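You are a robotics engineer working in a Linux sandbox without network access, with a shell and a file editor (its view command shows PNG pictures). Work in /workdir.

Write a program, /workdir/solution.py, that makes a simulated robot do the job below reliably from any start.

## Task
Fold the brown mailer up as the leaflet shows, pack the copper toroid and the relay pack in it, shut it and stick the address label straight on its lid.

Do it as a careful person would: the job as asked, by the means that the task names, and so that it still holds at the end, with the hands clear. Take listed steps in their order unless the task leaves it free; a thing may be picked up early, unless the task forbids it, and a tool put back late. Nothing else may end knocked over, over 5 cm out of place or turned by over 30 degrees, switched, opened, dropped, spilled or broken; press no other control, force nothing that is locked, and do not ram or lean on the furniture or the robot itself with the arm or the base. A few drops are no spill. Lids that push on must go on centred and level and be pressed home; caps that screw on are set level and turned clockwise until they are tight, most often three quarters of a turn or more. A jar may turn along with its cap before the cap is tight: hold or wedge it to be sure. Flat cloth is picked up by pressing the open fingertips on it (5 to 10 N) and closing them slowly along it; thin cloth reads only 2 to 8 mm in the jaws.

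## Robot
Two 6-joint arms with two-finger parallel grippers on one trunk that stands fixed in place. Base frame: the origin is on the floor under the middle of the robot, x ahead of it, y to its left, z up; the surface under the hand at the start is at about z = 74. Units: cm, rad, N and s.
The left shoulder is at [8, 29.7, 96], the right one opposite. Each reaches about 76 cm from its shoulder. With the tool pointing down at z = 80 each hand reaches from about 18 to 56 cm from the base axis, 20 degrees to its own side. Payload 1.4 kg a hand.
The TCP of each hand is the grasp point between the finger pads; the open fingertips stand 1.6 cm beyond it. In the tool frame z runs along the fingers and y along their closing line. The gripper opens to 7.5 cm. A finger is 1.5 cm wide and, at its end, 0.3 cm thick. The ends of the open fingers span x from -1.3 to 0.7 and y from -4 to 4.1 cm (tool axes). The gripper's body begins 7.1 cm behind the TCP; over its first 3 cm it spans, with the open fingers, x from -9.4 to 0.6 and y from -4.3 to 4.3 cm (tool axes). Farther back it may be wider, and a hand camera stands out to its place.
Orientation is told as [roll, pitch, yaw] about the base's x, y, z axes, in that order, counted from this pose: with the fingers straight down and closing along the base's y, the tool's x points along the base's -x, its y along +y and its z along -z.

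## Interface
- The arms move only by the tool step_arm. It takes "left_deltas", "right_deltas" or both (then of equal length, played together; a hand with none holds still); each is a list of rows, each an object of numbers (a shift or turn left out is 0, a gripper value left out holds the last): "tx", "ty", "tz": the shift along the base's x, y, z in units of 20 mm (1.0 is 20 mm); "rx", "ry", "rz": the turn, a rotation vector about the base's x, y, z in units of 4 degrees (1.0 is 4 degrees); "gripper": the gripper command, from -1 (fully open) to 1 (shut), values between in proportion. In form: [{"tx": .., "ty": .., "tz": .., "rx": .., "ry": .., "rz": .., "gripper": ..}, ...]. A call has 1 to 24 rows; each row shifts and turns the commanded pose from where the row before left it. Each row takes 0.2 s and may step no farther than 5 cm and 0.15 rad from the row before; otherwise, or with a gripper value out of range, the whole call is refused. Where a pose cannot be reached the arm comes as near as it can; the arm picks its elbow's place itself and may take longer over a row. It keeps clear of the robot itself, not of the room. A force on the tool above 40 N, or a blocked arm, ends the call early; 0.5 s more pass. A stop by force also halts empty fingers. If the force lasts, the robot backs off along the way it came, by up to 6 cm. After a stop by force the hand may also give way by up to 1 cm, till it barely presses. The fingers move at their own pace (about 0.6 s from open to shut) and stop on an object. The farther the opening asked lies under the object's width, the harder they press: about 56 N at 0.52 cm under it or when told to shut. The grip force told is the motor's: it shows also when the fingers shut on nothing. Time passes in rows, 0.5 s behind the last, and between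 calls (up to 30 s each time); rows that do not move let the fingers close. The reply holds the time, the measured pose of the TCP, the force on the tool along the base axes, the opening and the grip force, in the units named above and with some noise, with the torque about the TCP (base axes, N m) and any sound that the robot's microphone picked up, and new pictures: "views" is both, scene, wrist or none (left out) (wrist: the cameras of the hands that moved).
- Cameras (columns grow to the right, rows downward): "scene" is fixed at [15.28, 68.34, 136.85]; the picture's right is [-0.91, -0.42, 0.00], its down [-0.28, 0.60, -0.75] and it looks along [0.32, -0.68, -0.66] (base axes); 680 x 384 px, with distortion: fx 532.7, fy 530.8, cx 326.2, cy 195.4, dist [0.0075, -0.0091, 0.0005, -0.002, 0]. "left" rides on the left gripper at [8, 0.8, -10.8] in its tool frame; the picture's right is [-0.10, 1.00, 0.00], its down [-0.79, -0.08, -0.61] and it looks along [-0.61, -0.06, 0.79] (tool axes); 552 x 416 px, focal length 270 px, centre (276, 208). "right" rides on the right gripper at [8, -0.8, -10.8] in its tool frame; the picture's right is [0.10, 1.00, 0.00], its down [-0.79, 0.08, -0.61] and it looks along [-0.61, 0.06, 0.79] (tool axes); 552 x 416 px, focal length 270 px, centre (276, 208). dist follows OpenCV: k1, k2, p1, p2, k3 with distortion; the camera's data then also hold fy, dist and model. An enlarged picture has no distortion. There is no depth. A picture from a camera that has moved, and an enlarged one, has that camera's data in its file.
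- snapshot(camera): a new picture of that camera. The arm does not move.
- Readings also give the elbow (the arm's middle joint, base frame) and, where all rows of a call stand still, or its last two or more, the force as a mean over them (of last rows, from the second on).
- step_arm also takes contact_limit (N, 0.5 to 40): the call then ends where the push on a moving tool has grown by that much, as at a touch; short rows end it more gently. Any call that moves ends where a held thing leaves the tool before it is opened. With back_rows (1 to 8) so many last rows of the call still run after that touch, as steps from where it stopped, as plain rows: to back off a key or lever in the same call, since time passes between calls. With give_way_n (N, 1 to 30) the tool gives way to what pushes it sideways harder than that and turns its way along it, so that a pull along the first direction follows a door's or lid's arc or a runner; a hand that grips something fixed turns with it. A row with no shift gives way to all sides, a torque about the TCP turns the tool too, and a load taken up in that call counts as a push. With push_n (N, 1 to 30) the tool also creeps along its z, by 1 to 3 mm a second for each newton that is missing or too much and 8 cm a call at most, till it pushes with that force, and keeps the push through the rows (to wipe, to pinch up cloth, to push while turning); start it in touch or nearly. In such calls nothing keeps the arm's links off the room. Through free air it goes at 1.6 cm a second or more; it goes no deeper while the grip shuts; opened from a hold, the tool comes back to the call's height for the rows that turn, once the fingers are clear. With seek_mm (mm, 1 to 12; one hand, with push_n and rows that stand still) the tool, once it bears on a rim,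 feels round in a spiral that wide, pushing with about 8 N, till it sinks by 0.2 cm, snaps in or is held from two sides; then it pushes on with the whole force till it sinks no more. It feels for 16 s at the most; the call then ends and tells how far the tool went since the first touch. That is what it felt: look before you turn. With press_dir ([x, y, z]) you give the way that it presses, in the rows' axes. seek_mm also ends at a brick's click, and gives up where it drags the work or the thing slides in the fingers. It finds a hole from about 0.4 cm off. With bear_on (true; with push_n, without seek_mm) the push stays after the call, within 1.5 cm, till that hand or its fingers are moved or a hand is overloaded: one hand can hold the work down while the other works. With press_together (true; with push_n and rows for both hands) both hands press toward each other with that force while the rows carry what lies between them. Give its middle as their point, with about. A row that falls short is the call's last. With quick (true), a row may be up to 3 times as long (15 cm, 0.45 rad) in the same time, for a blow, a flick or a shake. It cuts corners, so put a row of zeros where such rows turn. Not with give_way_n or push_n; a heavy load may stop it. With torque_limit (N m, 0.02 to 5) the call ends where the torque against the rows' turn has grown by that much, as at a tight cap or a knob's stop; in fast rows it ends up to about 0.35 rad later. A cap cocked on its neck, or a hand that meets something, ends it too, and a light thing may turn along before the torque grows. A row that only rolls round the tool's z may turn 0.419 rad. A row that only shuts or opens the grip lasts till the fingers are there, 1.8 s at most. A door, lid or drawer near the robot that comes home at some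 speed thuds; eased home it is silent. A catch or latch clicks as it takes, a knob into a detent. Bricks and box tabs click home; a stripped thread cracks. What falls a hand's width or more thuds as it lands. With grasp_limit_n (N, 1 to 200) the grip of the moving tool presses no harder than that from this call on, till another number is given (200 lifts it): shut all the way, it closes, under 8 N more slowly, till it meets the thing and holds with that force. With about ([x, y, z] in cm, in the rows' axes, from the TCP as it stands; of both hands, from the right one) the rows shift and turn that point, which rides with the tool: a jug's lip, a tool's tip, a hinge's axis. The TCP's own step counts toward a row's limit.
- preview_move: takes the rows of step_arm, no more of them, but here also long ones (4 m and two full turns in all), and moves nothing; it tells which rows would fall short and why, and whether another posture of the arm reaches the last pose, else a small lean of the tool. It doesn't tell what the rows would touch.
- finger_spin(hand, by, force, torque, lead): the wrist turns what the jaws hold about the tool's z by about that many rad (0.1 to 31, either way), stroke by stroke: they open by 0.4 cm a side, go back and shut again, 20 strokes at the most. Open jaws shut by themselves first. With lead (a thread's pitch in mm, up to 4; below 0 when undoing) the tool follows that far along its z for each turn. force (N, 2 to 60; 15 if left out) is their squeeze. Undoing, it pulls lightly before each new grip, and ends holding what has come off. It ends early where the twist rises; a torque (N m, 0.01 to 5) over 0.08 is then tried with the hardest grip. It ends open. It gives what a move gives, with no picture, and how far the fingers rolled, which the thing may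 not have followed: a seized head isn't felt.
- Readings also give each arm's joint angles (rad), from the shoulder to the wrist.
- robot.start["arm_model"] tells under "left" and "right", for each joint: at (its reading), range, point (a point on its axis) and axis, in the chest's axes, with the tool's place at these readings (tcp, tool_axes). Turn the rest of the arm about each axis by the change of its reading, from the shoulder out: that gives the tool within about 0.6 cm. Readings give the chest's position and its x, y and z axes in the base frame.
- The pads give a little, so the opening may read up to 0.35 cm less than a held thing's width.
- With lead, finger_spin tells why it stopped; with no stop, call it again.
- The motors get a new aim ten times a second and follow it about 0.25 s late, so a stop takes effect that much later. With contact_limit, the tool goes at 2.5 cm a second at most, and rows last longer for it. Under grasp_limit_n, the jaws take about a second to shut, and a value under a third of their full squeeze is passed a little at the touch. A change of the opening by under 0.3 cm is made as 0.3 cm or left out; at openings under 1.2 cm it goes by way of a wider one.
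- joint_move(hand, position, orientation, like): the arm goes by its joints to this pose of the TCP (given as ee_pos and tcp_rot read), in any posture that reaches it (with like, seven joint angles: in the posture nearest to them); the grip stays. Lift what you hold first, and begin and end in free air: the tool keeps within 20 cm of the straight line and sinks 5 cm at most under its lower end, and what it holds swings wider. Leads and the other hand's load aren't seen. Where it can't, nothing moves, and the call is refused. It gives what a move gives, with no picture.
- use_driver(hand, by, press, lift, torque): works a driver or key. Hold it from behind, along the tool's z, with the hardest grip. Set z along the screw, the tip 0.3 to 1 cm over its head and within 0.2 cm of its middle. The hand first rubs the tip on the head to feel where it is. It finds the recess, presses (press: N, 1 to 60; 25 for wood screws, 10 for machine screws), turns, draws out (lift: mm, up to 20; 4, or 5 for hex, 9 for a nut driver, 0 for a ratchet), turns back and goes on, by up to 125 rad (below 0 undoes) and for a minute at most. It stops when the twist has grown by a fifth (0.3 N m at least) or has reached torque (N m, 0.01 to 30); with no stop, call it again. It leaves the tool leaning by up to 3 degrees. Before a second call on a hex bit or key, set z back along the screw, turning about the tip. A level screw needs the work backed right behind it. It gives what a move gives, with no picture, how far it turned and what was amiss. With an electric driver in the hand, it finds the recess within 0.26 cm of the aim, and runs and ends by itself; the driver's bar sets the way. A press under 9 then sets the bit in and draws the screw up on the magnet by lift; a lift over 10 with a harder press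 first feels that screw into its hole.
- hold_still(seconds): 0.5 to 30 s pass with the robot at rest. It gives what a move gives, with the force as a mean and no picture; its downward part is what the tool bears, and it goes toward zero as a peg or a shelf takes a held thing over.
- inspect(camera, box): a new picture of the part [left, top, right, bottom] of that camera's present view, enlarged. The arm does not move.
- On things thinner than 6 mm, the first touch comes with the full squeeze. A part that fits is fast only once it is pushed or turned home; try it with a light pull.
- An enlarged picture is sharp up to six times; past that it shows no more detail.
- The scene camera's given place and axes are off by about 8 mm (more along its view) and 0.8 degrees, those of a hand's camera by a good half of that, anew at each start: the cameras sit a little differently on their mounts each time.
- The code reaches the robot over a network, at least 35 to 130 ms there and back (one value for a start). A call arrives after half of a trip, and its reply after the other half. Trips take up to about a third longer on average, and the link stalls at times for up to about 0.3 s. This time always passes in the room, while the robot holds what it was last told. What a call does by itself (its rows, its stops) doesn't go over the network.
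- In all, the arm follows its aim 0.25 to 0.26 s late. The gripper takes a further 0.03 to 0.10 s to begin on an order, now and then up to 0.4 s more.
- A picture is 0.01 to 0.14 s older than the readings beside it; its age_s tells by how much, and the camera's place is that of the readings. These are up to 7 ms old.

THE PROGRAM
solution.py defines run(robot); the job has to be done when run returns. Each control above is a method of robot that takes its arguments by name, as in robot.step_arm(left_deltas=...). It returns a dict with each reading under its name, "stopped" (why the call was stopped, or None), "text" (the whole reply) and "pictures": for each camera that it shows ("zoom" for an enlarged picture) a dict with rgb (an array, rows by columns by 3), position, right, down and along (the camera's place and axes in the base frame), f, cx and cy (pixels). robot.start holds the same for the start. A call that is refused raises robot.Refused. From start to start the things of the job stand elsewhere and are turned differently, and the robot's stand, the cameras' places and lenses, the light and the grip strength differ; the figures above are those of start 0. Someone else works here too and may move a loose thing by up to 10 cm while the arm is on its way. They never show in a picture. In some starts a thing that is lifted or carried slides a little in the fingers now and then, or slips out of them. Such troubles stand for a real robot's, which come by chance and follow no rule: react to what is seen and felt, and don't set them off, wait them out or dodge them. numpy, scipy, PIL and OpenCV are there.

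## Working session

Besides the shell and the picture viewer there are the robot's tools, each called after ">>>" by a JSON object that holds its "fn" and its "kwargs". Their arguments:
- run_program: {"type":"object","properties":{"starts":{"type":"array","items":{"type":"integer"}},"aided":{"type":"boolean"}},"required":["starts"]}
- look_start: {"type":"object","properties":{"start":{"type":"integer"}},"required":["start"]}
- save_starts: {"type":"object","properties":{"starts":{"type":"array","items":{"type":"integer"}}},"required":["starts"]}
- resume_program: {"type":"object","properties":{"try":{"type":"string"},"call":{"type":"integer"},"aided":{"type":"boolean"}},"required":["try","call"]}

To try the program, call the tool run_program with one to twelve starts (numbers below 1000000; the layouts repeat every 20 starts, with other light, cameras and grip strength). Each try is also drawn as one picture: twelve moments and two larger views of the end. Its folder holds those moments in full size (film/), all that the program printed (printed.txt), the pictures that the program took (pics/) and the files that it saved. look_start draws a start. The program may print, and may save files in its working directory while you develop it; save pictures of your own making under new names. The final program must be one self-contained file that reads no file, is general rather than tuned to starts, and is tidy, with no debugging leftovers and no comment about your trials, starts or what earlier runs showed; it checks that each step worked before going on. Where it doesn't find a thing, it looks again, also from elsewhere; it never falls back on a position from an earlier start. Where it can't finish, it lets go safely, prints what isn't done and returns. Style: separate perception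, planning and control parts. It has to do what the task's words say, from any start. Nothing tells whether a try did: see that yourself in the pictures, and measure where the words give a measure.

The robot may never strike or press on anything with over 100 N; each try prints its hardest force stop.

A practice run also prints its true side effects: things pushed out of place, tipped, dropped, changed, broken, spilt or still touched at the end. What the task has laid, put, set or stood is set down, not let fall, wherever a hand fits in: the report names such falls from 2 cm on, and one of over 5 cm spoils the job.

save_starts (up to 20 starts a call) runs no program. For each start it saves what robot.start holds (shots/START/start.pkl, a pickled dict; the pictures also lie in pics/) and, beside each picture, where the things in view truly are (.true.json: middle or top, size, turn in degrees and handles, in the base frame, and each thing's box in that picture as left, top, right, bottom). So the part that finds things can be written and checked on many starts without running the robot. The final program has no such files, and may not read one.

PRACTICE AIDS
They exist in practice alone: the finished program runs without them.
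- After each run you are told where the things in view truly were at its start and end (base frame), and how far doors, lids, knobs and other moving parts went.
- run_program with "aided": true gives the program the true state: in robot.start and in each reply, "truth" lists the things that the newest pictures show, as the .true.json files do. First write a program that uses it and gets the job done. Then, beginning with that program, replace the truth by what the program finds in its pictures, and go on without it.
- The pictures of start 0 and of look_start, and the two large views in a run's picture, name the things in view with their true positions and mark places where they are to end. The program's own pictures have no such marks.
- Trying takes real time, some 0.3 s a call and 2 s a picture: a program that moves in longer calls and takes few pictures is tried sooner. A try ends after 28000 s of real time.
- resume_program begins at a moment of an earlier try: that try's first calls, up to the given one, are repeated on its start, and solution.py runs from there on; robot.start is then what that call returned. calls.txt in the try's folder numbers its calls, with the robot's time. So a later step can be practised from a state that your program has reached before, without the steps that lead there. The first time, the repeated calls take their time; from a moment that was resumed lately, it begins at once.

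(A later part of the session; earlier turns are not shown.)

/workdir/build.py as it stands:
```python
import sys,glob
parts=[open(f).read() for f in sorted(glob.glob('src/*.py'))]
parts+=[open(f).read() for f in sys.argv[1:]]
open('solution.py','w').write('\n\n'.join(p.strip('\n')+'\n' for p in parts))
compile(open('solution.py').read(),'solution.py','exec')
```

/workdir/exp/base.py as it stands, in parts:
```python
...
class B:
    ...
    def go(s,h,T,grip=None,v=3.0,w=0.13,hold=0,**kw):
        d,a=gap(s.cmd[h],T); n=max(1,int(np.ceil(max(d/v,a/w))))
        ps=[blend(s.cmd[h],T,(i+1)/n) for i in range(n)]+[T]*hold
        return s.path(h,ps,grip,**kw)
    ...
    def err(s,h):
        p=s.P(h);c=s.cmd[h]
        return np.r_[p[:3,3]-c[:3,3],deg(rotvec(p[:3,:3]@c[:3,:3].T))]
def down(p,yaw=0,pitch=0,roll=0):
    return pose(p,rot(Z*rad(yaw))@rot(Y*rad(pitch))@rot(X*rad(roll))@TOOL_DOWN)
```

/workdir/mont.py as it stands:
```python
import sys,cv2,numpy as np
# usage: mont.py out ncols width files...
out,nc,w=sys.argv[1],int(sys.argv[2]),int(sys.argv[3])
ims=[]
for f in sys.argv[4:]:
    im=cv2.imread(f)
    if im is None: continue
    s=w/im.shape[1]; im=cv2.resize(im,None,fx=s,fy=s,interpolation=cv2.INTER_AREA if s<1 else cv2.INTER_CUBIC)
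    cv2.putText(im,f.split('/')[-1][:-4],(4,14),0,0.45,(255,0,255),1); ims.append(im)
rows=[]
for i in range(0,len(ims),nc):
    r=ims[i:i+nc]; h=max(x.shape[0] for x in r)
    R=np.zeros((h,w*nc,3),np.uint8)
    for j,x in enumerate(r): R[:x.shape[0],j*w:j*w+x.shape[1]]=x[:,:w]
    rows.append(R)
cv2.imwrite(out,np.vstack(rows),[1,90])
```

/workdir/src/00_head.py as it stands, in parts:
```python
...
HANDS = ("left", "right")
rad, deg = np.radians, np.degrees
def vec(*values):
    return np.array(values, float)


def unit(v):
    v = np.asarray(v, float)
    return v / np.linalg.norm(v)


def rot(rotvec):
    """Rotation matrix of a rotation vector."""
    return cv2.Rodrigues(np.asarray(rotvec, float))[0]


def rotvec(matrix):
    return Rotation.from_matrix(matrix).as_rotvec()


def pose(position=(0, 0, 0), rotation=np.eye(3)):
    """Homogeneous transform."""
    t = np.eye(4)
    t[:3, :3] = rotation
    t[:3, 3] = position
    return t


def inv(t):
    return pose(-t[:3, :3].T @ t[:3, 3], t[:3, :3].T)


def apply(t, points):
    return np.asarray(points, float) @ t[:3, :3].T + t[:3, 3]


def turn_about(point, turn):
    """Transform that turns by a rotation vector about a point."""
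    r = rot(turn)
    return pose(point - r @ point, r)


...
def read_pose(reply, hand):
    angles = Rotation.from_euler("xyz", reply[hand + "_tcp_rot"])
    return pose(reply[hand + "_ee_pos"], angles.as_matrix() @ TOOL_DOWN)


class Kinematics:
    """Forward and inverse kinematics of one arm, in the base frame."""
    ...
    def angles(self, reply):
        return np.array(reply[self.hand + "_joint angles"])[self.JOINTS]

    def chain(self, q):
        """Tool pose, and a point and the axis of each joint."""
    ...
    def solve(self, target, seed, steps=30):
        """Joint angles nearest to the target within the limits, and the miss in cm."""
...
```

View /workdir/v/a.jpg

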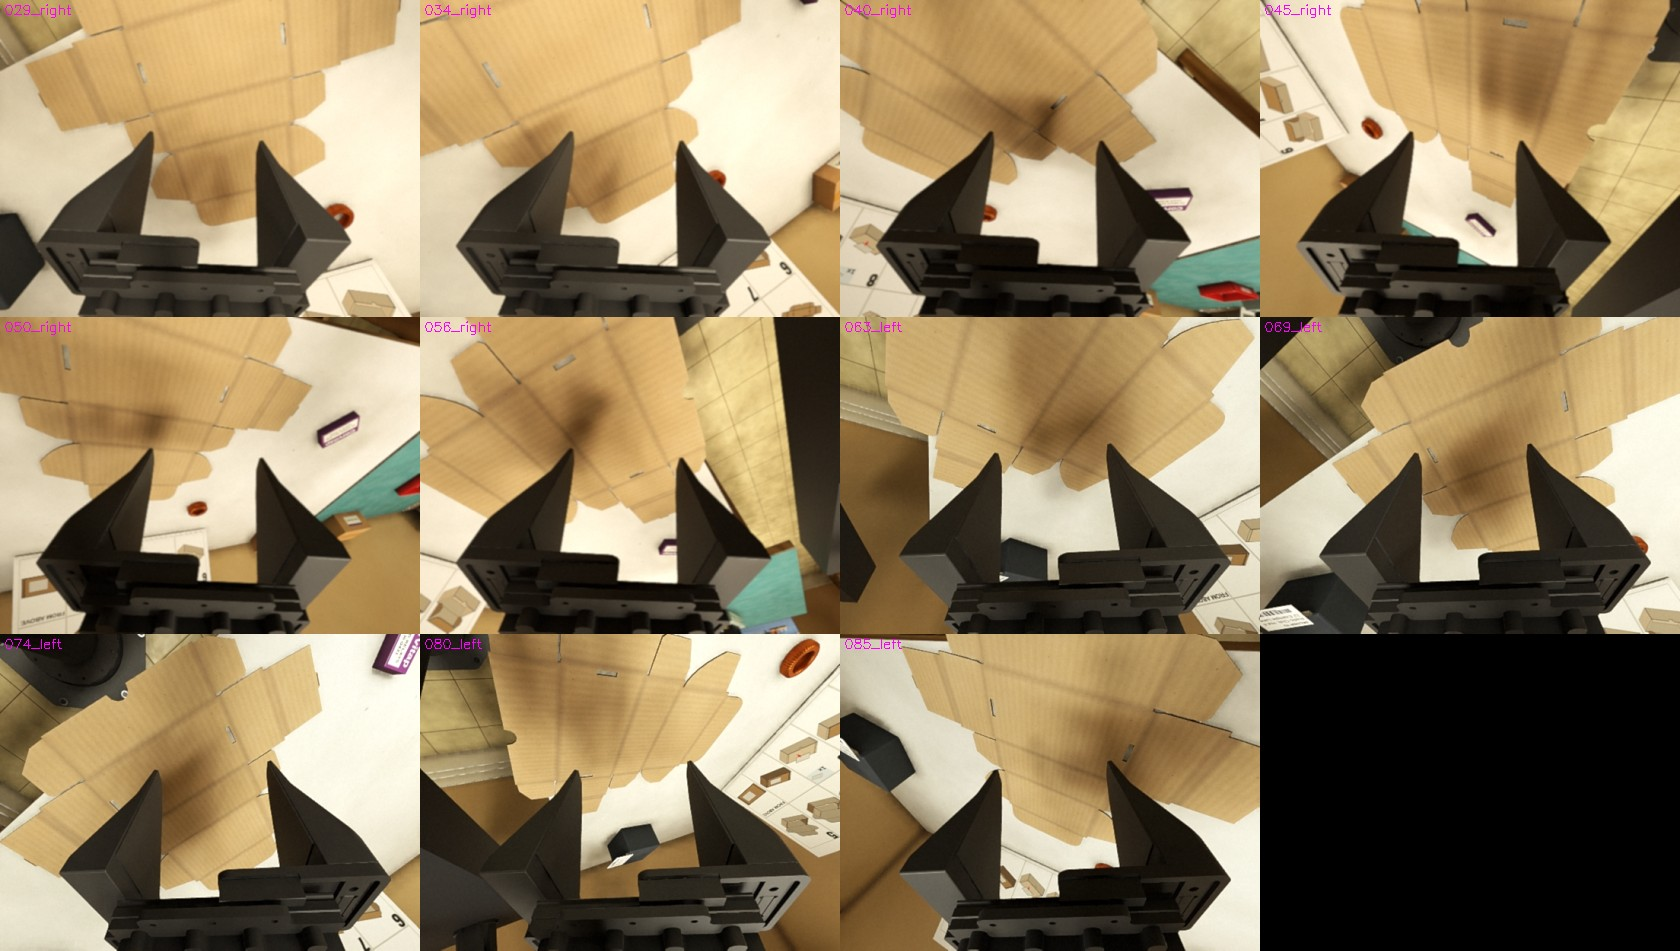

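```bash
cd /workdir; cat > src/10_mailer.py <<'E'
# ---------------------------------------------------------------- the mailer's shape
# Its frame: origin under the middle of the base, x to the right, y to the back, z up.

CARD = 0.15
HALF_LENGTH, HALF_WIDTH, HEIGHT = 8.83, 4.55, 5.62
SIDES = {"left": -1, "right": 1}


def _mirrored(half):
    return half + [(-u, v) for u, v in reversed(half)]


def _panels():
    """name: (parent, point on the hinge, hinge axis, outline when flat)."""
    notch = [(1.1 * math.cos(a), -10.2 + 1.1 * math.sin(a)) for a in rad([0, 25, 50, 77])]
    tuck = [(5.07 + 2.2 * math.cos(a), 21.82 + 2.2 * math.sin(a)) for a in rad([0, 22.5, 45, 67.5, 90])]
    panels = {
        "base": (None, (0, 0), X, _mirrored([(8.83, -4.55), (8.83, 4.55)])),
        "front": ("base", (0, -4.55), -X, _mirrored(notch[::-1] + [(8.6, -10.2), (8.6, -4.55)])),
        "back": ("base", (0, 4.55), X, _mirrored([(8.6, 4.55), (8.6, 10.17)])),
        "lid": ("back", (0, 10.17), X, _mirrored([(7.8, 10.17), (7.8, 18.98)])),
        "tuck": ("lid", (0, 18.88), X, _mirrored([(7.27, 18.88)] + tuck)),
    }
    ear = [(8.5, 4.9), (12.25, 4.9), (12.66, 5.3), (12.66, 8.39), (10.2, 9.85), (8.5, 9.97)]
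    wing = [(7.7, 10.45), (8.6, 10.6), (9.6, 11.08), (10.64, 11.92), (11.6, 13.0), (12.44, 14.2), (12.44, 16.62),
            (7.7, 18.42)]
    for side, s in SIDES.items():
        def add(name, parent, outline, hinge):
            points = [(s * u, v) for u, v in outline]
            panels[side + " " + name] = (parent, (s * hinge, 0), -s * Y, points[::s])
        add("outer", "base", [(8.83, -4.72), (14.52, -4.72), (14.52, 4.72), (8.83, 4.72)], 8.83)
        add("top", side + " outer", [(14.44, -4.3), (15.11, -4.3), (15.11, 4.3), (14.44, 4.3)], 14.44)
        add("inner", side + " top", [(15.11, -4.28), (20.58, -4.02), (20.58, 4.02), (15.11, 4.28)], 15.11)
        add("back ear", "back", ear, 8.5)
        add("front ear", "front", [(u, -v) for u, v in reversed(ear)], 8.5)
        add("wing", "lid", wing, 7.7)
    return {name: (parent, vec(*hinge, CARD / 2), axis, np.array([(u, v, CARD / 2) for u, v in outline]))
            for name, (parent, hinge, axis, outline) in panels.items()}


PANELS = _panels()
PANEL_NAMES = list(PANELS)
HINGES = PANEL_NAMES[1:]


def panel_poses(angles):
    """For each panel, the transform from the flat blank to its place at these hinge angles."""
    poses = {"base": np.eye(4)}
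    for name in HINGES:
        parent, point, axis, _ = PANELS[name]
        angle = angles.get(name, 0.0)
        poses[name] = poses[parent] @ turn_about(point, axis * angle) if angle else poses[parent]
    return poses
E
cat > calfit.py <<'E'
import pickle,sys
for f in ['src/00_head.py','src/10_mailer.py']: exec(open(f).read())
np.set_printoptions(precision=2,suppress=True,linewidth=200)
def inside(poly,p):
    x,y=p[:,0:1],p[:,1:2]; a=poly[:,:2]; b=np.roll(a,-1,0)
    c=((a[:,1]>y)!=(b[:,1]>y))&(x<(b[:,0]-a[:,0])*(y-a[:,1])/(b[:,1]-a[:,1]+1e-12)+a[:,0])
    return c.sum(1)%2==1
P=[];N=[]
for n,(par,h,ax,o) in PANELS.items():
    for a,b in zip(o,np.roll(o,-1,0)):
        L=np.linalg.norm(b-a); t=(b-a)/L; k=max(1,int(L/.4))
        for i in range(k): P.append(a+(b-a)*(i+.5)/k); N.append(np.cross(t,Z))
P=np.array(P);N=np.array(N)
ok=~np.any([inside(v[3],P+N*d) for v in PANELS.values() for d in (.1,.5)],0); P=P[ok];N=N[ok]
def campose(p): return pose(p['position'],Rotation.from_matrix(np.array([p['right'],p['down'],p['along']]).T).as_matrix())
def proj(p,C,Xw):
    c=apply(inv(C),Xw); return c[:,:2]/np.maximum(c[:,2:],1e-3)*p['f']+[p['cx']-.5,p['cy']-.5]
def fit(p,M,C):
    im=cv2.GaussianBlur(p['rgb'].astype('f4'),(0,0),.7)+4; s=np.log(im[...,0]/im[...,2]); dark=cv2.dilate((im.max(2)<75).astype('u1'),np.ones((5,5)))
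    s=1-im[...,2]/im[...,0]
    W=apply(M,P); W2=apply(M,P+np.cross(Z,N)*.05); W3=apply(M,P+N*.05)
    for R in [40,30,20,12,8,5,3,3,3]:
        u=proj(p,C,W); t=proj(p,C,W2)-u; n=np.c_[t[:,1],-t[:,0]]; n/=np.linalg.norm(n,axis=1)[:,None]+1e-9; n*=np.sign(np.sum(n*(proj(p,C,W3)-u),1))[:,None]
        k=np.arange(-R-2,R+2.1,.5); g=(u[:,None]+n[:,None]*k[None,:,None]).astype('f4')
        pr=cv2.remap(s,g[...,0],g[...,1],1,borderValue=np.nan); dk=cv2.remap(dark,g[...,0],g[...,1],0,borderValue=1)
        d=np.nan_to_num(pr[:,:-4]-pr[:,4:])*(dk[:,:-4]+dk[:,4:]==0)*(pr[:,4:]<.3); kk=k[2:-2]
        j=np.clip((d*np.exp(-(kk/R)**2*.5)).argmax(1),2,len(kk)-3); ii=np.arange(len(j)); ok=(d[ii,j]>.07)&(dk[ii,len(k)//2]==0)
        w=np.stack([np.maximum(d[ii,j+o],0) for o in range(-2,3)],1); off=kk[j]+(w@np.arange(-2,3))*.5/(w.sum(1)+1e-9)
        tg=u+n*off[:,None]
        f=lambda x: np.sum((proj(p,C@pose(x[:3],rot(x[3:]/25)),W[ok])-tg[ok])*n[ok],1)
        r=least_squares(lambda x:np.r_[f(x),x*(R/4 if R>3 else .01)],np.zeros(6),loss='cauchy',f_scale=max(R/6,.5)); C=C@pose(r.x[:3],rot(r.x[3:]/25))
    cov=np.linalg.inv(r.jac.T@r.jac)*.25
    return C,ok.sum(),np.median(np.abs(f(np.zeros(6)))),np.sqrt(np.diag(cov)).max()
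if __name__=='__main__':
    start,data=pickle.load(open(sys.argv[1],'rb'))
    m=[t for t in start['truth'] if t['name']=='brown mailer'][0]; M=pose(m['centre'][:2]+[74],rot(Z*rad(m['yaw'])))
    out=[]
    for h,T,r in data:
        p=r['pictures'][h]; C0=campose(p); C,n,med,sd=fit(p,M,C0)
        Tr=read_pose(r,h); Tt=C@inv(C0)@Tr; q=Kinematics(start,h).angles(r)
        print(h[0],n,'%.2f %.2f'%(med,sd),'dp',Tt[:3,3]-Tr[:3,3],'dw',deg(rotvec(Tt[:3,:3]@Tr[:3,:3].T)),'tool',deg(rotvec(Tr[:3,:3].T@Tt[:3,:3])),'q',q)
        out.append((h,T,Tr,Tt,q,n,med,sd,inv(Tr)@C0))
    pickle.dump((start,out),open(sys.argv[1][:-4]+'_fit.pkl','wb'))
E
python3 calfit.py runs/005_start17/cal.pkl
```

```text
r 215 0.24 0.05 dp [ 0.32  0.12 -0.24] dw [-2.71 -0.49 -2.36] tool [ 1.47 -1.74  2.82] q [0.57 0.9  1.01 1.35 1.3  1.  ]
r 210 0.17 0.08 dp [-0.1  -0.16 -0.19] dw [-2.56  0.91 -2.97] tool [ 2.46 -0.35  3.16] q [0.57 0.3  1.94 0.67 1.15 0.52]
r 162 0.16 0.06 dp [ 0.3  -0.03 -0.25] dw [-2.23  0.12 -2.79] tool [ 1.56 -1.76  2.69] q [0.77 0.37 1.93 0.57 1.26 1.22]
r 189 0.23 0.08 dp [-0.32  0.04  0.05] dw [-2.85 -0.28 -2.49] tool [2.45 0.71 2.81] q [0.63 0.65 1.29 1.2  1.3  0.  ]
r 141 0.06 0.09 dp [-0.06  0.15 -0.35] dw [-2.24  0.69 -2.49] tool [ 1.75 -1.48  2.54] q [0.54 0.61 1.59 0.69 1.18 1.08]
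r 227 0.19 0.04 dp [-0.03 -0.15 -0.18] dw [-1.49 -0.32 -3.14] tool [ 2.11 -0.29  2.76] q [0.78 0.29 2.   0.63 1.61 0.59]
r 165 0.19 0.08 dp [-0.13 -0.07 -0.16] dw [-0.58 -1.52 -3.12] tool [ 2.33 -0.07  2.63] q [0.96 0.73 1.41 0.81 2.04 0.42]
r 145 0.19 0.12 dp [-0.34 -0.65 -0.14] dw [-3.35  0.61 -2.49] tool [1.06 2.81 2.96] q [ 0.62  0.72  1.33  0.92  1.09 -0.79]
r 155 0.21 0.06 dp [-0.02 -0.16 -0.28] dw [-1.68 -1.16 -2.98] tool [ 2.49 -0.18  2.62] q [0.98 0.93 1.02 1.05 1.65 0.47]
r 182 0.23 0.07 dp [-0.43 -0.2  -0.09] dw [-3.18  1.18 -2.93] tool [2.51 1.78 3.26] q [ 0.6   0.16  2.11  0.55  1.05 -0.17]
r 164 0.19 0.08 dp [-0.16 -0.41 -0.2 ] dw [-0.7  -1.28 -3.06] tool [2.24 0.97 2.35] q [1.11 0.52 1.77 0.58 1.94 0.  ]
r 174 0.21 0.05 dp [-0.26 -0.27 -0.16] dw [-1.11 -1.31 -2.78] tool [2.42 0.56 2.12] q [1.02 0.46 1.87 0.58 1.88 0.17]
r 155 0.06 0.10 dp [-0.23 -0.61 -0.24] dw [-0.78 -1.09 -3.47] tool [1.87 2.02 2.5 ] q [ 1.1   0.37  1.95  0.45  1.94 -0.38]
r 181 0.04 0.07 dp [-0.13 -0.57 -0.01] dw [-0.95 -1.43 -3.19] tool [1.86 1.99 2.39] q [ 1.11  0.4   1.9   0.58  1.94 -0.38]
r 191 0.17 0.05 dp [-0.28 -0.18 -0.13] dw [-2.12 -1.14 -2.58] tool [2.65 0.18 2.32] q [0.9  0.67 1.31 1.03 1.53 0.27]
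r 199 0.23 0.04 dp [-0.19 -0.32  0.23] dw [-2.14 -2.06 -2.34] tool [1.6  2.04 2.76] q [ 0.84  0.82  1.15  1.33  1.62 -0.76]
r 210 0.19 0.06 dp [-0.01 -0.11 -0.31] dw [-1.66  0.04 -3.16] tool [ 2.36 -0.66  2.6 ] q [0.85 0.41 1.73 0.6  1.49 0.73]
r 213 0.23 0.06 dp [-0.48 -0.4   0.15] dw [-3.41  0.72 -2.97] tool [1.14 3.09 3.19] q [ 0.55  0.4   1.69  0.88  1.21 -0.79]
r 192 0.23 0.04 dp [-0.18 -0.24 -0.  ] dw [-2.12 -0.87 -2.73] tool [2.29 0.51 2.69] q [0.78 0.48 1.66 0.96 1.52 0.1 ]
r 172 0.06 0.07 dp [-0.09 -0.11 -0.1 ] dw [-0.5  -2.52 -2.39] tool [2.3  0.   2.65] q [1.1  0.82 1.21 1.2  2.02 0.23]
r 139 0.17 0.08 dp [-0.29 -0.34 -0.16] dw [-2.91 -0.69 -2.84] tool [2.65 1.4  2.83] q [ 0.85  0.59  1.55  0.9   1.39 -0.05]
r 183 0.10 0.06 dp [-0.14 -0.26 -0.17] dw [-0.69 -1.49 -2.94] tool [2.38 0.52 2.32] q [1.1  0.55 1.63 0.77 2.02 0.23]
l 105 0.13 0.07 dp [ 0.16  0.36 -0.26] dw [ 0.56  1.27 -0.6 ] tool [1.39 0.47 0.37] q [ 0.71  0.57  1.54  1.13  1.38 -1.02]
l 193 0.04 0.08 dp [ 0.3   0.69 -0.4 ] dw [ 0.31  1.19 -1.17] tool [-0.09  1.16  1.24] q [0.83 0.7  1.2  1.11 1.75 0.85]
l 166 0.22 0.07 dp [-0.05  0.42 -0.53] dw [ 0.91  1.54 -1.2 ] tool [1.14 1.52 1.01] q [ 0.78  0.59  1.53  0.82  1.53 -0.28]
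l 210 0.04 0.06 dp [ 0.32  0.75 -0.54] dw [ 0.62  1.06 -1.28] tool [-0.42  1.07  1.35] q [0.87 0.43 1.74 0.76 1.75 0.99]
l 201 0.07 0.03 dp [-0.05  0.1  -0.25] dw [ 0.36  1.31 -0.84] tool [1.23 0.9  0.47] q [ 0.53  0.23  2.12  0.7   1.33 -0.66]
l 180 0.07 0.06 dp [ 0.44  0.49 -0.73] dw [ 1.14  1.14 -0.81] tool [-0.02  1.19  1.35] q [1.15 0.84 1.12 1.2  1.98 0.5 ]
l 174 0.10 0.05 dp [ 0.4   0.43 -0.54] dw [ 0.44  0.86 -0.52] tool [-0.09  0.96  0.53] q [0.84 0.74 1.3  1.22 1.54 0.39]
l 197 0.04 0.08 dp [-0.25  0.04 -0.28] dw [ 0.91  1.5  -1.23] tool [2.   0.61 0.43] q [ 0.43 -0.24  2.4   0.48  1.19 -1.08]
l 186 0.08 0.04 dp [ 0.13  0.24 -0.13] dw [ 0.06  1.07 -0.78] tool [0.95 0.83 0.39] q [ 0.52  0.29  2.01  0.79  1.24 -0.43]
l 217 0.05 0.07 dp [ 0.34  0.36 -0.25] dw [-0.15  1.   -0.82] tool [0.41 1.03 0.69] q [0.63 0.72 1.17 1.23 1.41 0.33]
l 197 0.04 0.03 dp [ 0.32  0.36 -0.53] dw [ 0.25  1.41 -0.42] tool [0.4  1.15 0.87] q [0.87 0.7  1.39 1.27 1.82 0.38]
l 223 0.09 0.08 dp [ 0.3   0.6  -0.62] dw [ 1.03  1.42 -0.86] tool [-0.35  1.38  1.34] q [1.   0.67 1.28 1.21 1.89 0.71]
l 191 0.05 0.07 dp [ 0.27  0.35 -0.46] dw [ 0.5   0.87 -0.69] tool [0.12 0.87 0.84] q [0.92 0.71 1.33 1.21 1.7  0.22]
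l 238 0.06 0.04 dp [-0.2   0.21 -0.38] dw [ 1.13  1.66 -0.99] tool [1.71 0.89 1.14] q [ 0.71  0.12  2.05  0.76  1.68 -0.87]
l 181 0.03 0.08 dp [-0.02  0.44 -0.57] dw [ 1.55  1.36 -1.19] tool [1.52 1.36 1.23] q [ 0.79 -0.11  2.38  0.32  1.64 -0.59]
l 153 0.05 0.11 dp [ 0.1   0.61 -0.74] dw [ 1.41  1.01 -1.03] tool [0.72 1.21 1.44] q [ 1.15  0.42  1.62  0.9   1.91 -0.14]
l 183 0.04 0.10 dp [ 0.08  0.35 -0.6 ] dw [ 1.06  1.22 -0.59] tool [0.62 1.04 1.23] q [ 1.12  0.64  1.44  1.26  1.97 -0.1 ]
l 243 0.05 0.05 dp [ 0.44  0.58 -0.54] dw [ 0.77  0.87 -1.01] tool [-0.41  0.6   1.36] q [1.1  0.9  0.93 1.4  1.93 1.09]
l 221 0.05 0.03 dp [ 0.22  0.51 -0.41] dw [ 0.42  1.01 -0.81] tool [-0.39  1.26  0.33] q [0.54 0.16 2.3  0.27 1.28 0.67]
l 184 0.06 0.07 dp [ 0.02  0.48 -0.53] dw [ 0.96  1.24 -1.  ] tool [0.87 1.41 0.85] q [ 0.88  0.27  1.91  0.58  1.6  -0.12]
l 116 0.10 0.11 dp [ 0.09 -0.03  0.12] dw [ 1.    1.22 -0.52] tool [ 1.11  1.23 -0.02] q [ 0.61  0.7   1.39  1.24  1.26 -0.86]
l 178 0.12 0.04 dp [ 0.08  0.09 -0.15] dw [-0.19  1.37 -1.07] tool [0.88 1.25 0.83] q [ 0.48  0.41  1.85  0.89  1.38 -0.07]
```

```bash
cd /workdir; cat > calmodel.py <<'E'
import pickle,sys
for f in ['src/00_head.py','src/10_mailer.py']: exec(open(f).read())
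np.set_printoptions(precision=2,suppress=True,linewidth=200)
start,out=pickle.load(open(sys.argv[1],'rb'))
for hand in HANDS:
    K=Kinematics(start,hand); D=[o for o in out if o[0]==hand]
    def grav(q):
        T,p,a=K.chain(q); ms=[(1.4,(p[1]+p[2])/2,1),(1.0,(p[2]+p[3])/2,2),(.45,p[4],3),(.4,p[5],4),(.7,apply(T,[-4.4,0,-10]),5)]
        return np.array([sum(np.cross(c-p[j],-Z*m*.0981)@a[j] for m,c,l in ms if l>=j) for j in range(6)])
    G=[grav(o[4]) for o in D]
    E=[K.solve(o[1],o[4])[0]-o[4] for o in D]
    def res(x,mode):
        r=[]
        for o,g,e in zip(D,G,E):
            q=o[4]; dq=x[:6]/57.3
            if 'g' in mode: dq=dq+x[12:18]*g/57.3
            if 'b' in mode: dq=dq+x[18:24]*np.sign(e)/57.3
            T=K.chain(q+dq)[0]@inv(K.chain(q)[0])@o[2]@pose(x[6:9],rot(x[9:12]/57.3))
            if 'w' in mode: T=pose(x[24:27],rot(x[27:30]/57.3))@T
            r+=list(T[:3,3]-o[3][:3,3])+list(deg(rotvec(T[:3,:3]@o[3][:3,:3].T))*.25)
        return np.r_[r,x*.02]
    for mode in ['','w','g','gb','gw','gbw']:
        s=least_squares(res,np.zeros(30),args=(mode,)); r=s.fun[:-30].reshape(-1,6)
        print(hand,mode,'rms',r.std(0)*[1,1,1,4,4,4],'off',s.x[:6],'tool',s.x[6:12],*(['g',s.x[12:18]] if 'g' in mode else []),*(['b',s.x[18:24]] if 'b' in mode else []),*(['w',s.x[24:]] if 'w' in mode else []))
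    print('cmd-meas joint err (deg) abs median',np.median(np.abs(deg(E)),0),'mean',deg(E).mean(0),'G',np.mean(G,0))
    print(deg(np.array(E))[:8])
E
python3 calmodel.py runs/005_start17/cal_fit.pkl
```

```text
left  rms [0.11 0.14 0.16 0.31 0.32 0.16] off [-0.75  0.8   0.16  0.48 -0.26 -0.16] tool [-0.29 -0.04 -0.08  0.47 -0.09  1.39]
left w rms [0.08 0.1  0.09 0.26 0.24 0.19] off [-0.38  0.22  0.92  0.49 -1.03 -0.12] tool [-0.36 -0.09 -0.17  0.66  0.07  0.45] w [ 2.09  1.28 -0.72  0.54 -1.03 -0.56]
left g rms [0.09 0.11 0.16 0.31 0.26 0.17] off [-0.71  0.24 -1.7   0.82 -0.2  -0.1 ] tool [-0.26 -0.04  0.17  0.51 -0.09  1.42] g [-0.    0.04  0.3   0.55  0.68 -0.04]
left gb rms [0.07 0.1  0.15 0.29 0.25 0.17] off [-0.73  0.12 -1.82  0.81 -0.24 -0.18] tool [-0.25 -0.04  0.16  0.5  -0.1   1.33] g [-0.    0.06  0.32  0.54  0.17 -0.04] b [-0.11 -0.09 -0.03  0.   -0.15 -0.07]
left gw rms [0.08 0.08 0.09 0.22 0.17 0.17] off [-0.6   0.1   0.96  1.03 -0.94 -0.08] tool [-0.34 -0.11  0.14  0.67  0.    0.5 ] g [ 0.    0.06 -0.1   0.91  1.79  0.01] w [ 2.76  0.37 -0.54 -0.01 -1.49 -0.79]
left gbw rms [0.06 0.06 0.07 0.17 0.13 0.16] off [-0.62 -0.16  1.03  0.87 -0.98 -0.03] tool [-0.31 -0.09  0.12  0.7   0.01  0.5 ] g [ 0.    0.09 -0.08  0.84  1.61  0.01] b [-0.1  -0.14 -0.05 -0.05 -0.08 -0.12] w [ 2.87  0.41 -0.52  0.03 -1.54 -0.83]
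cmd-meas joint err (deg) abs median [0.23 1.28 1.   0.52 0.96 1.09] mean [-0.1  -0.24  0.29 -0.01 -0.01 -0.03] G [ 0.    8.81  5.09  0.31 -0.02  0.  ]
[[ 0.14  1.42 -1.32  0.47 -0.79 -0.72]
 [ 0.47  1.6  -1.28  0.74  1.16  1.28]
 [-0.34 -1.85  1.18 -0.94 -1.01 -1.1 ]
 [ 0.39 -1.77  1.27  0.26  0.95  1.22]
 [-0.08 -1.14  1.33  0.01 -0.96 -0.79]
 [ 0.2   0.65  0.48  0.06  1.15  1.25]
 [ 0.   -2.38  1.48  0.12 -0.98 -0.95]
 [-0.58 -1.27  1.28 -0.8  -1.2  -1.28]]
right  rms [0.09 0.11 0.11 0.26 0.23 0.16] off [0.25 0.13 0.21 0.32 2.28 1.49] tool [ 0.1   0.4  -0.08  0.11  0.4   1.42]
right w rms [0.07 0.07 0.08 0.27 0.15 0.2 ] off [ 0.05 -0.19  1.1  -0.28  1.81  1.85] tool [ 0.1   0.33 -0.15 -0.17  0.33  1.4 ] w [ 0.87 -1.1  -0.18 -0.71 -0.49  0.39]
right g rms [0.08 0.09 0.11 0.18 0.15 0.17] off [ 0.25 -0.17 -0.    0.36  2.33  1.54] tool [0.13 0.41 0.11 0.04 0.33 1.37] g [ 0.    0.02 -0.03  1.18  0.43  0.01]
right gb rms [0.05 0.08 0.09 0.17 0.15 0.11] off [ 0.27 -0.14  0.24  0.3   2.34  1.55] tool [0.19 0.42 0.02 0.04 0.35 1.35] g [ 0.    0.04 -0.09  1.06  0.43  0.01] b [-0.13 -0.07  0.02 -0.01 -0.03 -0.16]
right gw rms [0.07 0.07 0.07 0.16 0.12 0.21] off [-0.16 -0.11  0.26  0.23  1.87  1.94] tool [ 0.1   0.34  0.03 -0.18  0.37  1.32] g [-0.    0.04  0.04  0.89  1.13  0.02] w [ 1.53 -0.14 -0.2  -0.09 -0.99  0.62]
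right gbw rms [0.05 0.06 0.05 0.16 0.13 0.13] off [-0.11 -0.17  0.44  0.2   1.87  1.91] tool [ 0.17  0.35 -0.04 -0.2   0.4   1.25] g [-0.    0.06 -0.05  0.78  0.82  0.01] b [-0.11 -0.1  -0.01 -0.03 -0.03 -0.14] w [ 1.24 -0.43 -0.25 -0.27 -0.83  0.49]
cmd-meas joint err (deg) abs median [0.42 1.43 1.24 0.93 0.88 0.86] mean [ 0.25  0.34 -0.66  0.22  0.21  0.42] G [0.   9.52 5.19 0.44 0.01 0.  ]
[[ 0.26  2.09 -2.55  1.17 -1.    1.18]
 [ 0.51 -0.87  0.63 -1.1  -0.95 -0.22]
 [ 0.55  1.28 -1.21 -1.11  0.8   1.12]
 [-0.22  1.29 -1.42  0.42  0.5  -0.42]
 [-0.41 -1.84  1.11 -1.07 -0.77  1.29]
 [ 0.69 -1.42  1.15 -1.18  1.03 -0.47]
 [ 0.5   2.03 -2.29  1.42  1.06 -0.48]
 [-0.12  1.26 -1.26  0.45 -0.99 -0.48]]
```

```bash
cd /workdir
cat > exp/e2.py <<'E'
def proj(p,w):
    d=w-p['position']; z=d@p['along']; return np.array([p['f']*(d@p['right'])/z+p['cx'],p['f']*(d@p['down'])/z+p['cy']])
def run(robot):
    b=B(robot); sc=robot.start['pictures']['scene']; print(sc['position'],sc['along'])
    b.go('right',down([30,-42,98]))
    tgt=vec(42,12,100); d=unit(tgt-sc['position']); print(d)
    K=Kinematics(robot.start,'left')
    e=unit(np.cross(d,Z)); e*=np.sign(e[0]); n=np.cross(d,e); n*=-np.sign(n[2])
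    for k,(R,g) in enumerate([(np.array([-e,np.cross(n,-e),n]).T,-1),(np.array([-d,np.cross(n,-d),n]).T,-1),(np.array([-d,np.cross(n,-d),n]).T,1)]):
        T=pose(tgt,R); print(K.solve(T,K.angles(b.last)))
        b.go('left',T,grip=g,hold=5)
        u=proj(sc,apply(T,[-2,0,-5])); w=70
        r=robot.inspect(camera='scene',box=[int(u[0]-w*1.77),int(u[1]-w),int(u[0]+w*1.77),int(u[1]+w)])
        p=r['pictures']['zoom']; im=cv2.cvtColor((255*(p['rgb']/255.)**.55).astype('u1'),cv2.COLOR_RGB2BGR); im=cv2.resize(im,None,fx=2,fy=2)
        P=b.P('left')
        for a in range(-10,11):
            for z in range(-16,4):
                q=proj(p,apply(P,[a,0,z] if k==0 else [0,a,z]))*2; cv2.circle(im,tuple(int(x) for x in q),3 if a%5==0 and z%5==0 else 1,(0,0,255) if a or z else (0,255,0),-1)
        cv2.imwrite(f'g{k}.png',im)
        u=proj(sc,apply(T,[0,0,0])); w=32
        robot.inspect(camera='scene',box=[int(u[0]-w*1.77),int(u[1]-w),int(u[0]+w*1.77),int(u[1]+w)])
E
python3 build.py exp/base.py exp/e2.py
```

```text
(no output)
```

>>> {"fn": "run_program", "kwargs": {"starts": [1]}}

```text
start 1: the program ran to its end; ended at 7 s after 10 calls; force stops 0; side effects: none; picture: runs/006_start1/film.png
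truly, at the start (base frame, cm): brown mailer middle [36.0, -9.8, 74.1], turned 124.0 degrees; copper toroid middle [37.2, 8.5, 74.8], turned -155.0 degrees; brown mailer inside top [35.7, -10.0, 74.3], turned 124.0 degrees; relay pack middle [46.8, 29.0, 74.8], turned 97.0 degrees; address label middle [36.9, -48.6, 81.6], turned -89.0 degrees; brown mailer right inner wall middle [26.0, 4.9, 74.1], turned to 0.0 degrees (shut 90.0, open 0.0); brown mailer right wall top middle [27.7, 2.4, 74.1], turned to -0.0 degrees (shut 90.0, open 0.0); brown mailer left back ear middle [36.0, -22.5, 74.1], turned to 0.0 degrees (shut 90.0, open 0.0); brown mailer right outer wall middle [29.5, -0.2, 74.1], turned to -0.0 degrees (shut 90.0, open 0.0); brown mailer back wall middle [30.0, -13.9, 74.1], turned to -0.0 degrees (shut 90.0, open 0.0); brown mailer left lid wing middle [29.5, -26.0, 74.1], turned to 0.0 degrees (shut 90.0, open 0.0); brown mailer left outer wall middle [42.6, -19.4, 74.1], turned to -0.0 degrees (shut 90.0, open 0.0); brown mailer right front ear middle [36.1, 2.9, 74.1], turned to -0.0 degrees (shut 90.0, open 0.0); brown mailer right back ear middle [24.2, -5.2, 74.1], turned to 0.0 degrees (shut 90.0, open 0.0); brown mailer lid middle [24.0, -18.0, 74.1], turned to -0.0 degrees (shut 90.0, open 0.0); brown mailer left wall top middle [44.4, -22.0, 74.1], turned to -0.0 degrees (shut 90.0, open 0.0)
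truly, at the end (base frame, cm): brown mailer middle [36.0, -9.8, 74.1], turned 124.0 degrees; copper toroid middle [37.2, 8.5, 74.8], turned -155.0 degrees; brown mailer inside top [35.7, -10.0, 74.3], turned 124.0 degrees; relay pack middle [46.8, 29.0, 74.8], turned 97.0 degrees; address label middle [36.9, -48.6, 81.6], turned -89.0 degrees; label feeder middle [42.6, -48.4, 77.7], turned -89.0 degrees; brown mailer right front ear middle [36.1, 2.9, 74.1], turned to -0.0 degrees (shut 90.0, open 0.0); brown mailer right wall top middle [27.7, 2.4, 74.1], turned to -0.0 degrees (shut 90.0, open 0.0); brown mailer right inner wall middle [26.0, 4.9, 74.1], turned to 0.0 degrees (shut 90.0, open 0.0); brown mailer right outer wall middle [29.5, -0.2, 74.1], turned to -0.0 degrees (shut 90.0, open 0.0); brown mailer left lid wing middle [29.5, -26.0, 74.1], turned to 0.0 degrees (shut 90.0, open 0.0); brown mailer front wall middle [42.1, -5.7, 74.1], turned to 0.0 degrees (shut 90.0, open 0.0); brown mailer right back ear middle [24.2, -5.2, 74.1], turned to 0.0 degrees (shut 90.0, open 0.0); brown mailer left back ear middle [36.0, -22.5, 74.1], turned to 0.0 degrees (shut 90.0, open 0.0); brown mailer tuck flap middle [18.4, -21.8, 74.1], turned to -0.0 degrees (shut 90.0, open 0.0); brown mailer left inner wall middle [46.1, -24.5, 74.1], turned to -0.0 degrees (shut 90.0, open 0.0)
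truly, parts that move: brown mailer right inner wall turns from 90 (shut) to 0 (open) degrees: 0 at the start, 0 to 0 on the way, 0 at the end; brown mailer right wall top turns from 90 (shut) to 0 (open) degrees: -0 at the start, -0 to -0 on the way, -0 at the end; brown mailer left back ear turns from 90 (shut) to 0 (open) degrees: 0 at the start, 0 to 0 on the way, 0 at the end; brown mailer right outer wall turns from 90 (shut) to 0 (open) degrees: -0 at the start, -0 to -0 on the way, -0 at the end; brown mailer back wall turns from 90 (shut) to 0 (open) degrees: -0 at the start, -0 to -0 on the way, -0 at the end; brown mailer left lid wing turns from 90 (shut) to 0 (open) degrees: 0 at the start, 0 to 0 on the way, 0 at the end; brown mailer left outer wall turns from 90 (shut) to 0 (open) degrees: -0 at the start, -0 to -0 on the way, -0 at the end; brown mailer right front ear turns from 90 (shut) to 0 (open) degrees: -0 at the start, -0 to -0 on the way, -0 at the end
[ 26.73  77.75 108.78] [ 0.13 -0.95 -0.3 ]
[ 0.22 -0.97 -0.13]
(array([0.44, 0.96, 0.29, 1.54, 1.67, 0.67]), np.float64(7.397622684116241))
(array([ 0.58,  0.81,  0.54,  1.54,  1.66, -0.77]), np.float64(13.796631190734171))
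(array([ 0.58,  0.93,  0.34,  1.54,  1.66, -0.76]), np.float64(8.719623386179181))
```

```bash
cd /workdir; R=runs/006_start1; python3 mont.py v/a.jpg 2 900 $R/g0.png $R/g1.png $R/g2.png $(ls $R/pics/*zoom.png | sed -n 2p)
```

```text
(no output)
```

View /workdir/v/a.jpg

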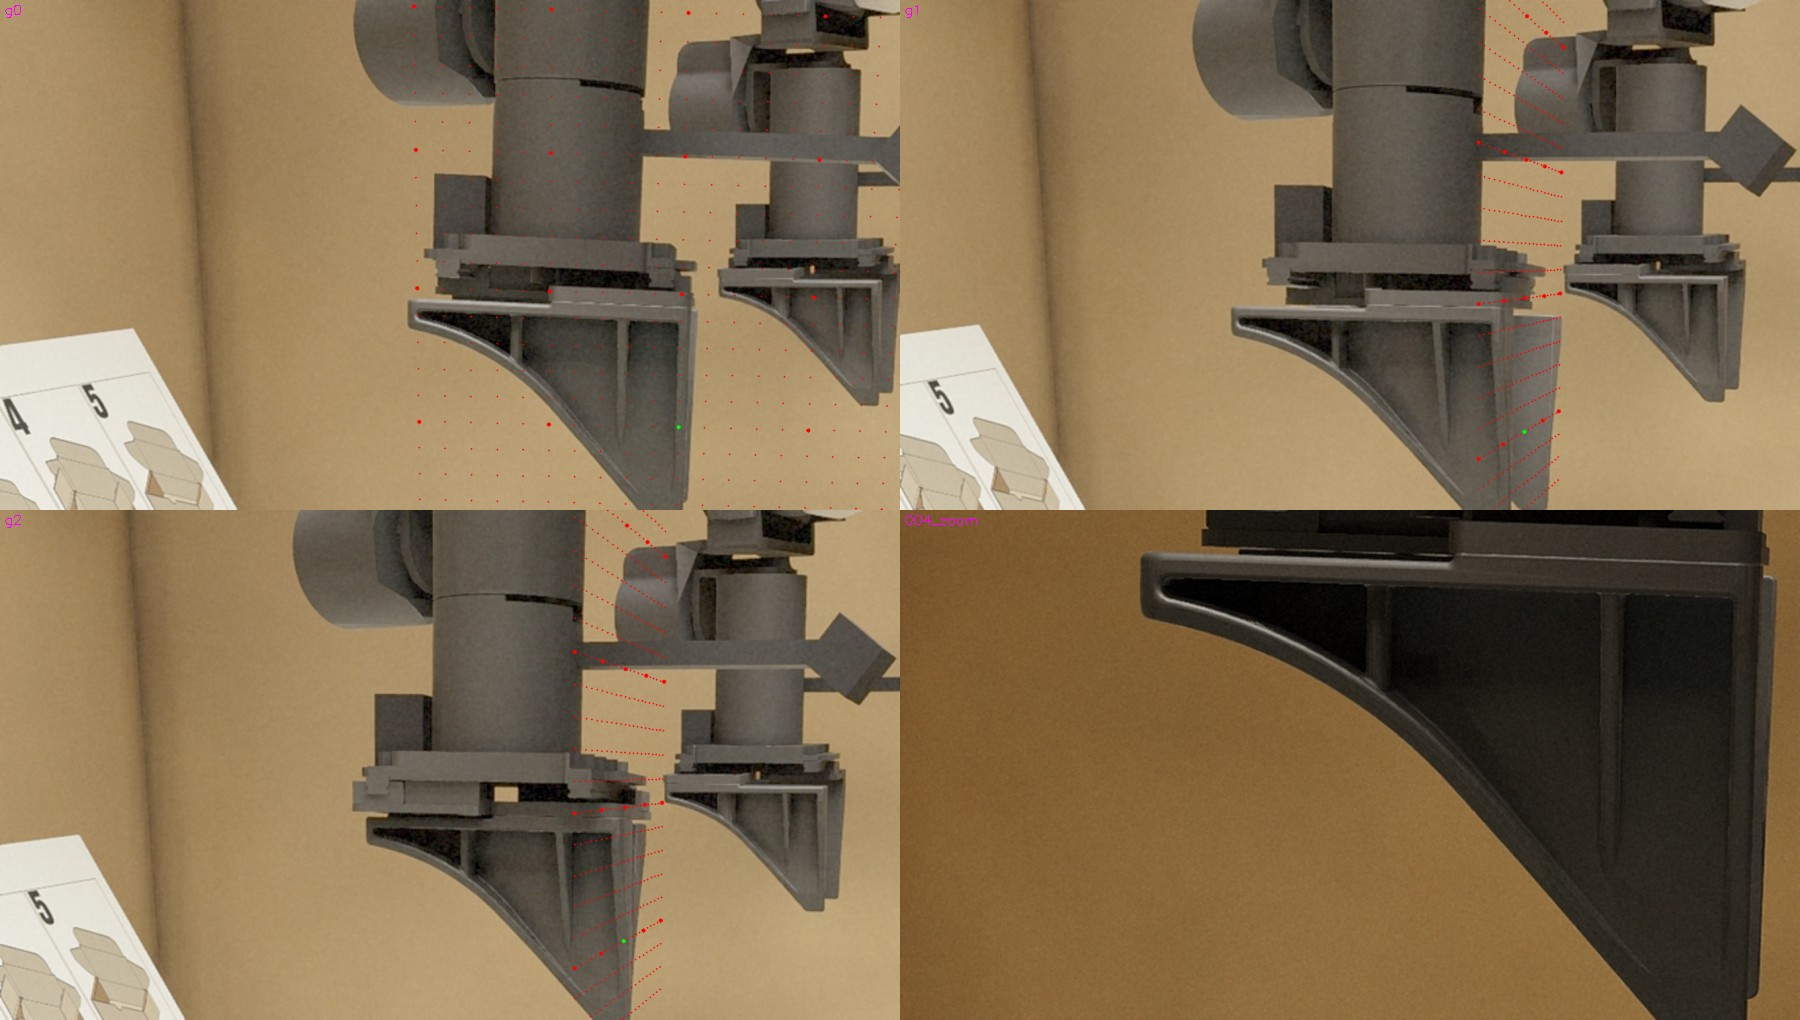

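```bash
cd /workdir; cat > exp/e2.py <<'E'
def proj(p,w):
    d=w-p['position']; z=d@p['along']; return np.array([p['f']*(d@p['right'])/z+p['cx'],p['f']*(d@p['down'])/z+p['cy']])
def run(robot):
    b=B(robot); sc=robot.start['pictures']['scene']
    b.go('right',down([30,-42,98]))
    tgt=vec(38,22,90); d=unit(tgt-sc['position']); print(d)
    K=Kinematics(robot.start,'left')
    e=unit(np.cross(d,Z)); e*=np.sign(e[0]); n=np.cross(d,e); n*=-np.sign(n[2])
    for k,(R,g) in enumerate([(np.array([-e,np.cross(n,-e),n]).T,-1),(np.array([-d,np.cross(n,-d),n]).T,-1),(np.array([-d,np.cross(n,-d),n]).T,1)]):
        T=pose(tgt,rot(d*0)@R); print(K.solve(T,K.angles(b.last)))
        b.go('left',T,grip=g,hold=5); print(b.err('left'))
        u=proj(sc,apply(T,[-2,0,-5])); w=90
        r=robot.inspect(camera='scene',box=[int(u[0]-w*1.77),max(0,int(u[1]-w)),int(u[0]+w*1.77),int(u[1]+w)])
        p=r['pictures']['zoom']; P=b.P('left')
        A,Zz=np.meshgrid(np.arange(-12,12,1/36),np.arange(-17,4,1/36))
        W=apply(P,np.stack([A,0*A,Zz] if k==0 else [0*A,A,Zz],-1)); q=proj(p,W).astype('f4')
        im=cv2.remap(cv2.cvtColor((255*(p['rgb']/255.)**.55).astype('u1'),cv2.COLOR_RGB2BGR),q[0],q[1],2)
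        for a in range(-11,12):
            for z in range(-16,4):
                cv2.circle(im,((a+12)*36,(z+17)*36),3 if a%5==0 and z%5==0 else 1,(0,0,255) if a or z else (0,255,0),-1)
        cv2.imwrite(f'g{k}.png',im)
        u=proj(sc,apply(T,[0,0,0])); w=32
        robot.inspect(camera='scene',box=[int(u[0]-w*1.77),int(u[1]-w),int(u[0]+w*1.77),int(u[1]+w)])
E
python3 build.py exp/base.py exp/e2.py
```

```text
(no output)
```

>>> {"fn": "run_program", "kwargs": {"starts": [1]}}

```text
start 1: the program ran to its end; ended at 12 s after 10 calls; force stops 0; side effects: none; picture: runs/007_start1/film.png
truly, at the start (base frame, cm): brown mailer middle [36.0, -9.8, 74.1], turned 124.0 degrees; copper toroid middle [37.2, 8.5, 74.8], turned -155.0 degrees; brown mailer inside top [35.7, -10.0, 74.3], turned 124.0 degrees; relay pack middle [46.8, 29.0, 74.8], turned 97.0 degrees; address label middle [36.9, -48.6, 81.6], turned -89.0 degrees; brown mailer right inner wall middle [26.0, 4.9, 74.1], turned to 0.0 degrees (shut 90.0, open 0.0); brown mailer right wall top middle [27.7, 2.4, 74.1], turned to -0.0 degrees (shut 90.0, open 0.0); brown mailer left back ear middle [36.0, -22.5, 74.1], turned to 0.0 degrees (shut 90.0, open 0.0); brown mailer right outer wall middle [29.5, -0.2, 74.1], turned to -0.0 degrees (shut 90.0, open 0.0); brown mailer back wall middle [30.0, -13.9, 74.1], turned to -0.0 degrees (shut 90.0, open 0.0); brown mailer left lid wing middle [29.5, -26.0, 74.1], turned to 0.0 degrees (shut 90.0, open 0.0); brown mailer left outer wall middle [42.6, -19.4, 74.1], turned to -0.0 degrees (shut 90.0, open 0.0); brown mailer right front ear middle [36.1, 2.9, 74.1], turned to -0.0 degrees (shut 90.0, open 0.0); brown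 mailer right back ear middle [24.2, -5.2, 74.1], turned to 0.0 degrees (shut 90.0, open 0.0); brown mailer lid middle [24.0, -18.0, 74.1], turned to -0.0 degrees (shut 90.0, open 0.0); brown mailer left wall top middle [44.4, -22.0, 74.1], turned to -0.0 degrees (shut 90.0, open 0.0)
truly, at the end (base frame, cm): brown mailer middle [36.0, -9.8, 74.1], turned 124.0 degrees; copper toroid middle [37.2, 8.5, 74.8], turned -155.0 degrees; brown mailer inside top [35.7, -10.0, 74.3], turned 124.0 degrees; relay pack middle [46.8, 29.0, 74.8], turned 97.0 degrees; address label middle [36.9, -48.6, 81.6], turned -89.0 degrees; label feeder middle [42.6, -48.4, 77.7], turned -89.0 degrees; brown mailer right front ear middle [36.1, 2.9, 74.1], turned to -0.0 degrees (shut 90.0, open 0.0); brown mailer right inner wall middle [26.0, 4.9, 74.1], turned to 0.0 degrees (shut 90.0, open 0.0); brown mailer right wall top middle [27.7, 2.4, 74.1], turned to -0.0 degrees (shut 90.0, open 0.0); brown mailer left lid wing middle [29.5, -26.0, 74.1], turned to 0.0 degrees (shut 90.0, open 0.0); brown mailer right outer wall middle [29.5, -0.2, 74.1], turned to -0.0 degrees (shut 90.0, open 0.0); brown mailer left back ear middle [36.0, -22.5, 74.1], turned to 0.0 degrees (shut 90.0, open 0.0); brown mailer front wall middle [42.1, -5.7, 74.1], turned to 0.0 degrees (shut 90.0, open 0.0); brown mailer tuck flap middle [18.4, -21.8, 74.1], turned to -0.0 degrees (shut 90.0, open 0.0); brown mailer left inner wall middle [46.1, -24.5, 74.1], turned to -0.0 degrees (shut 90.0, open 0.0); brown mailer left wall top middle [44.4, -22.0, 74.1], turned to -0.0 degrees (shut 90.0, open 0.0)
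truly, parts that move: brown mailer right inner wall turns from 90 (shut) to 0 (open) degrees: 0 at the start, 0 to 0 on the way, 0 at the end; brown mailer right wall top turns from 90 (shut) to 0 (open) degrees: -0 at the start, -0 to -0 on the way, -0 at the end; brown mailer left back ear turns from 90 (shut) to 0 (open) degrees: 0 at the start, 0 to 0 on the way, 0 at the end; brown mailer right outer wall turns from 90 (shut) to 0 (open) degrees: -0 at the start, -0 to -0 on the way, -0 at the end; brown mailer back wall turns from 90 (shut) to 0 (open) degrees: -0 at the start, -0 to -0 on the way, -0 at the end; brown mailer left lid wing turns from 90 (shut) to 0 (open) degrees: 0 at the start, 0 to 0 on the way, 0 at the end; brown mailer left outer wall turns from 90 (shut) to 0 (open) degrees: -0 at the start, -0 to -0 on the way, -0 at the end; brown mailer right front ear turns from 90 (shut) to 0 (open) degrees: -0 at the start, -0 to -0 on the way, -0 at the end
[ 0.19 -0.93 -0.31]
(array([0.32, 0.55, 1.47, 1.28, 1.85, 0.54]), np.float64(0.003160118196174365))
[-0.39 -0.2   0.29 -0.8  -0.05  0.78]
(array([ 0.47,  0.53,  1.57,  1.24,  1.82, -0.88]), np.float64(0.0031774528395118896))
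[-0.02  0.42 -0.52  1.16  0.91  1.1 ]
(array([ 0.47,  0.53,  1.57,  1.24,  1.82, -0.88]), np.float64(0.006510414928904594))
[-0.08  0.37 -0.54  1.14  1.01  0.74]
```

```bash
cd /workdir; R=runs/007_start1; python3 mont.py v/a.jpg 2 800 $R/g0.png $R/g1.png $R/g2.png $(ls $R/pics/*zoom.png | sed -n 4p)
```

```text
(no output)
```

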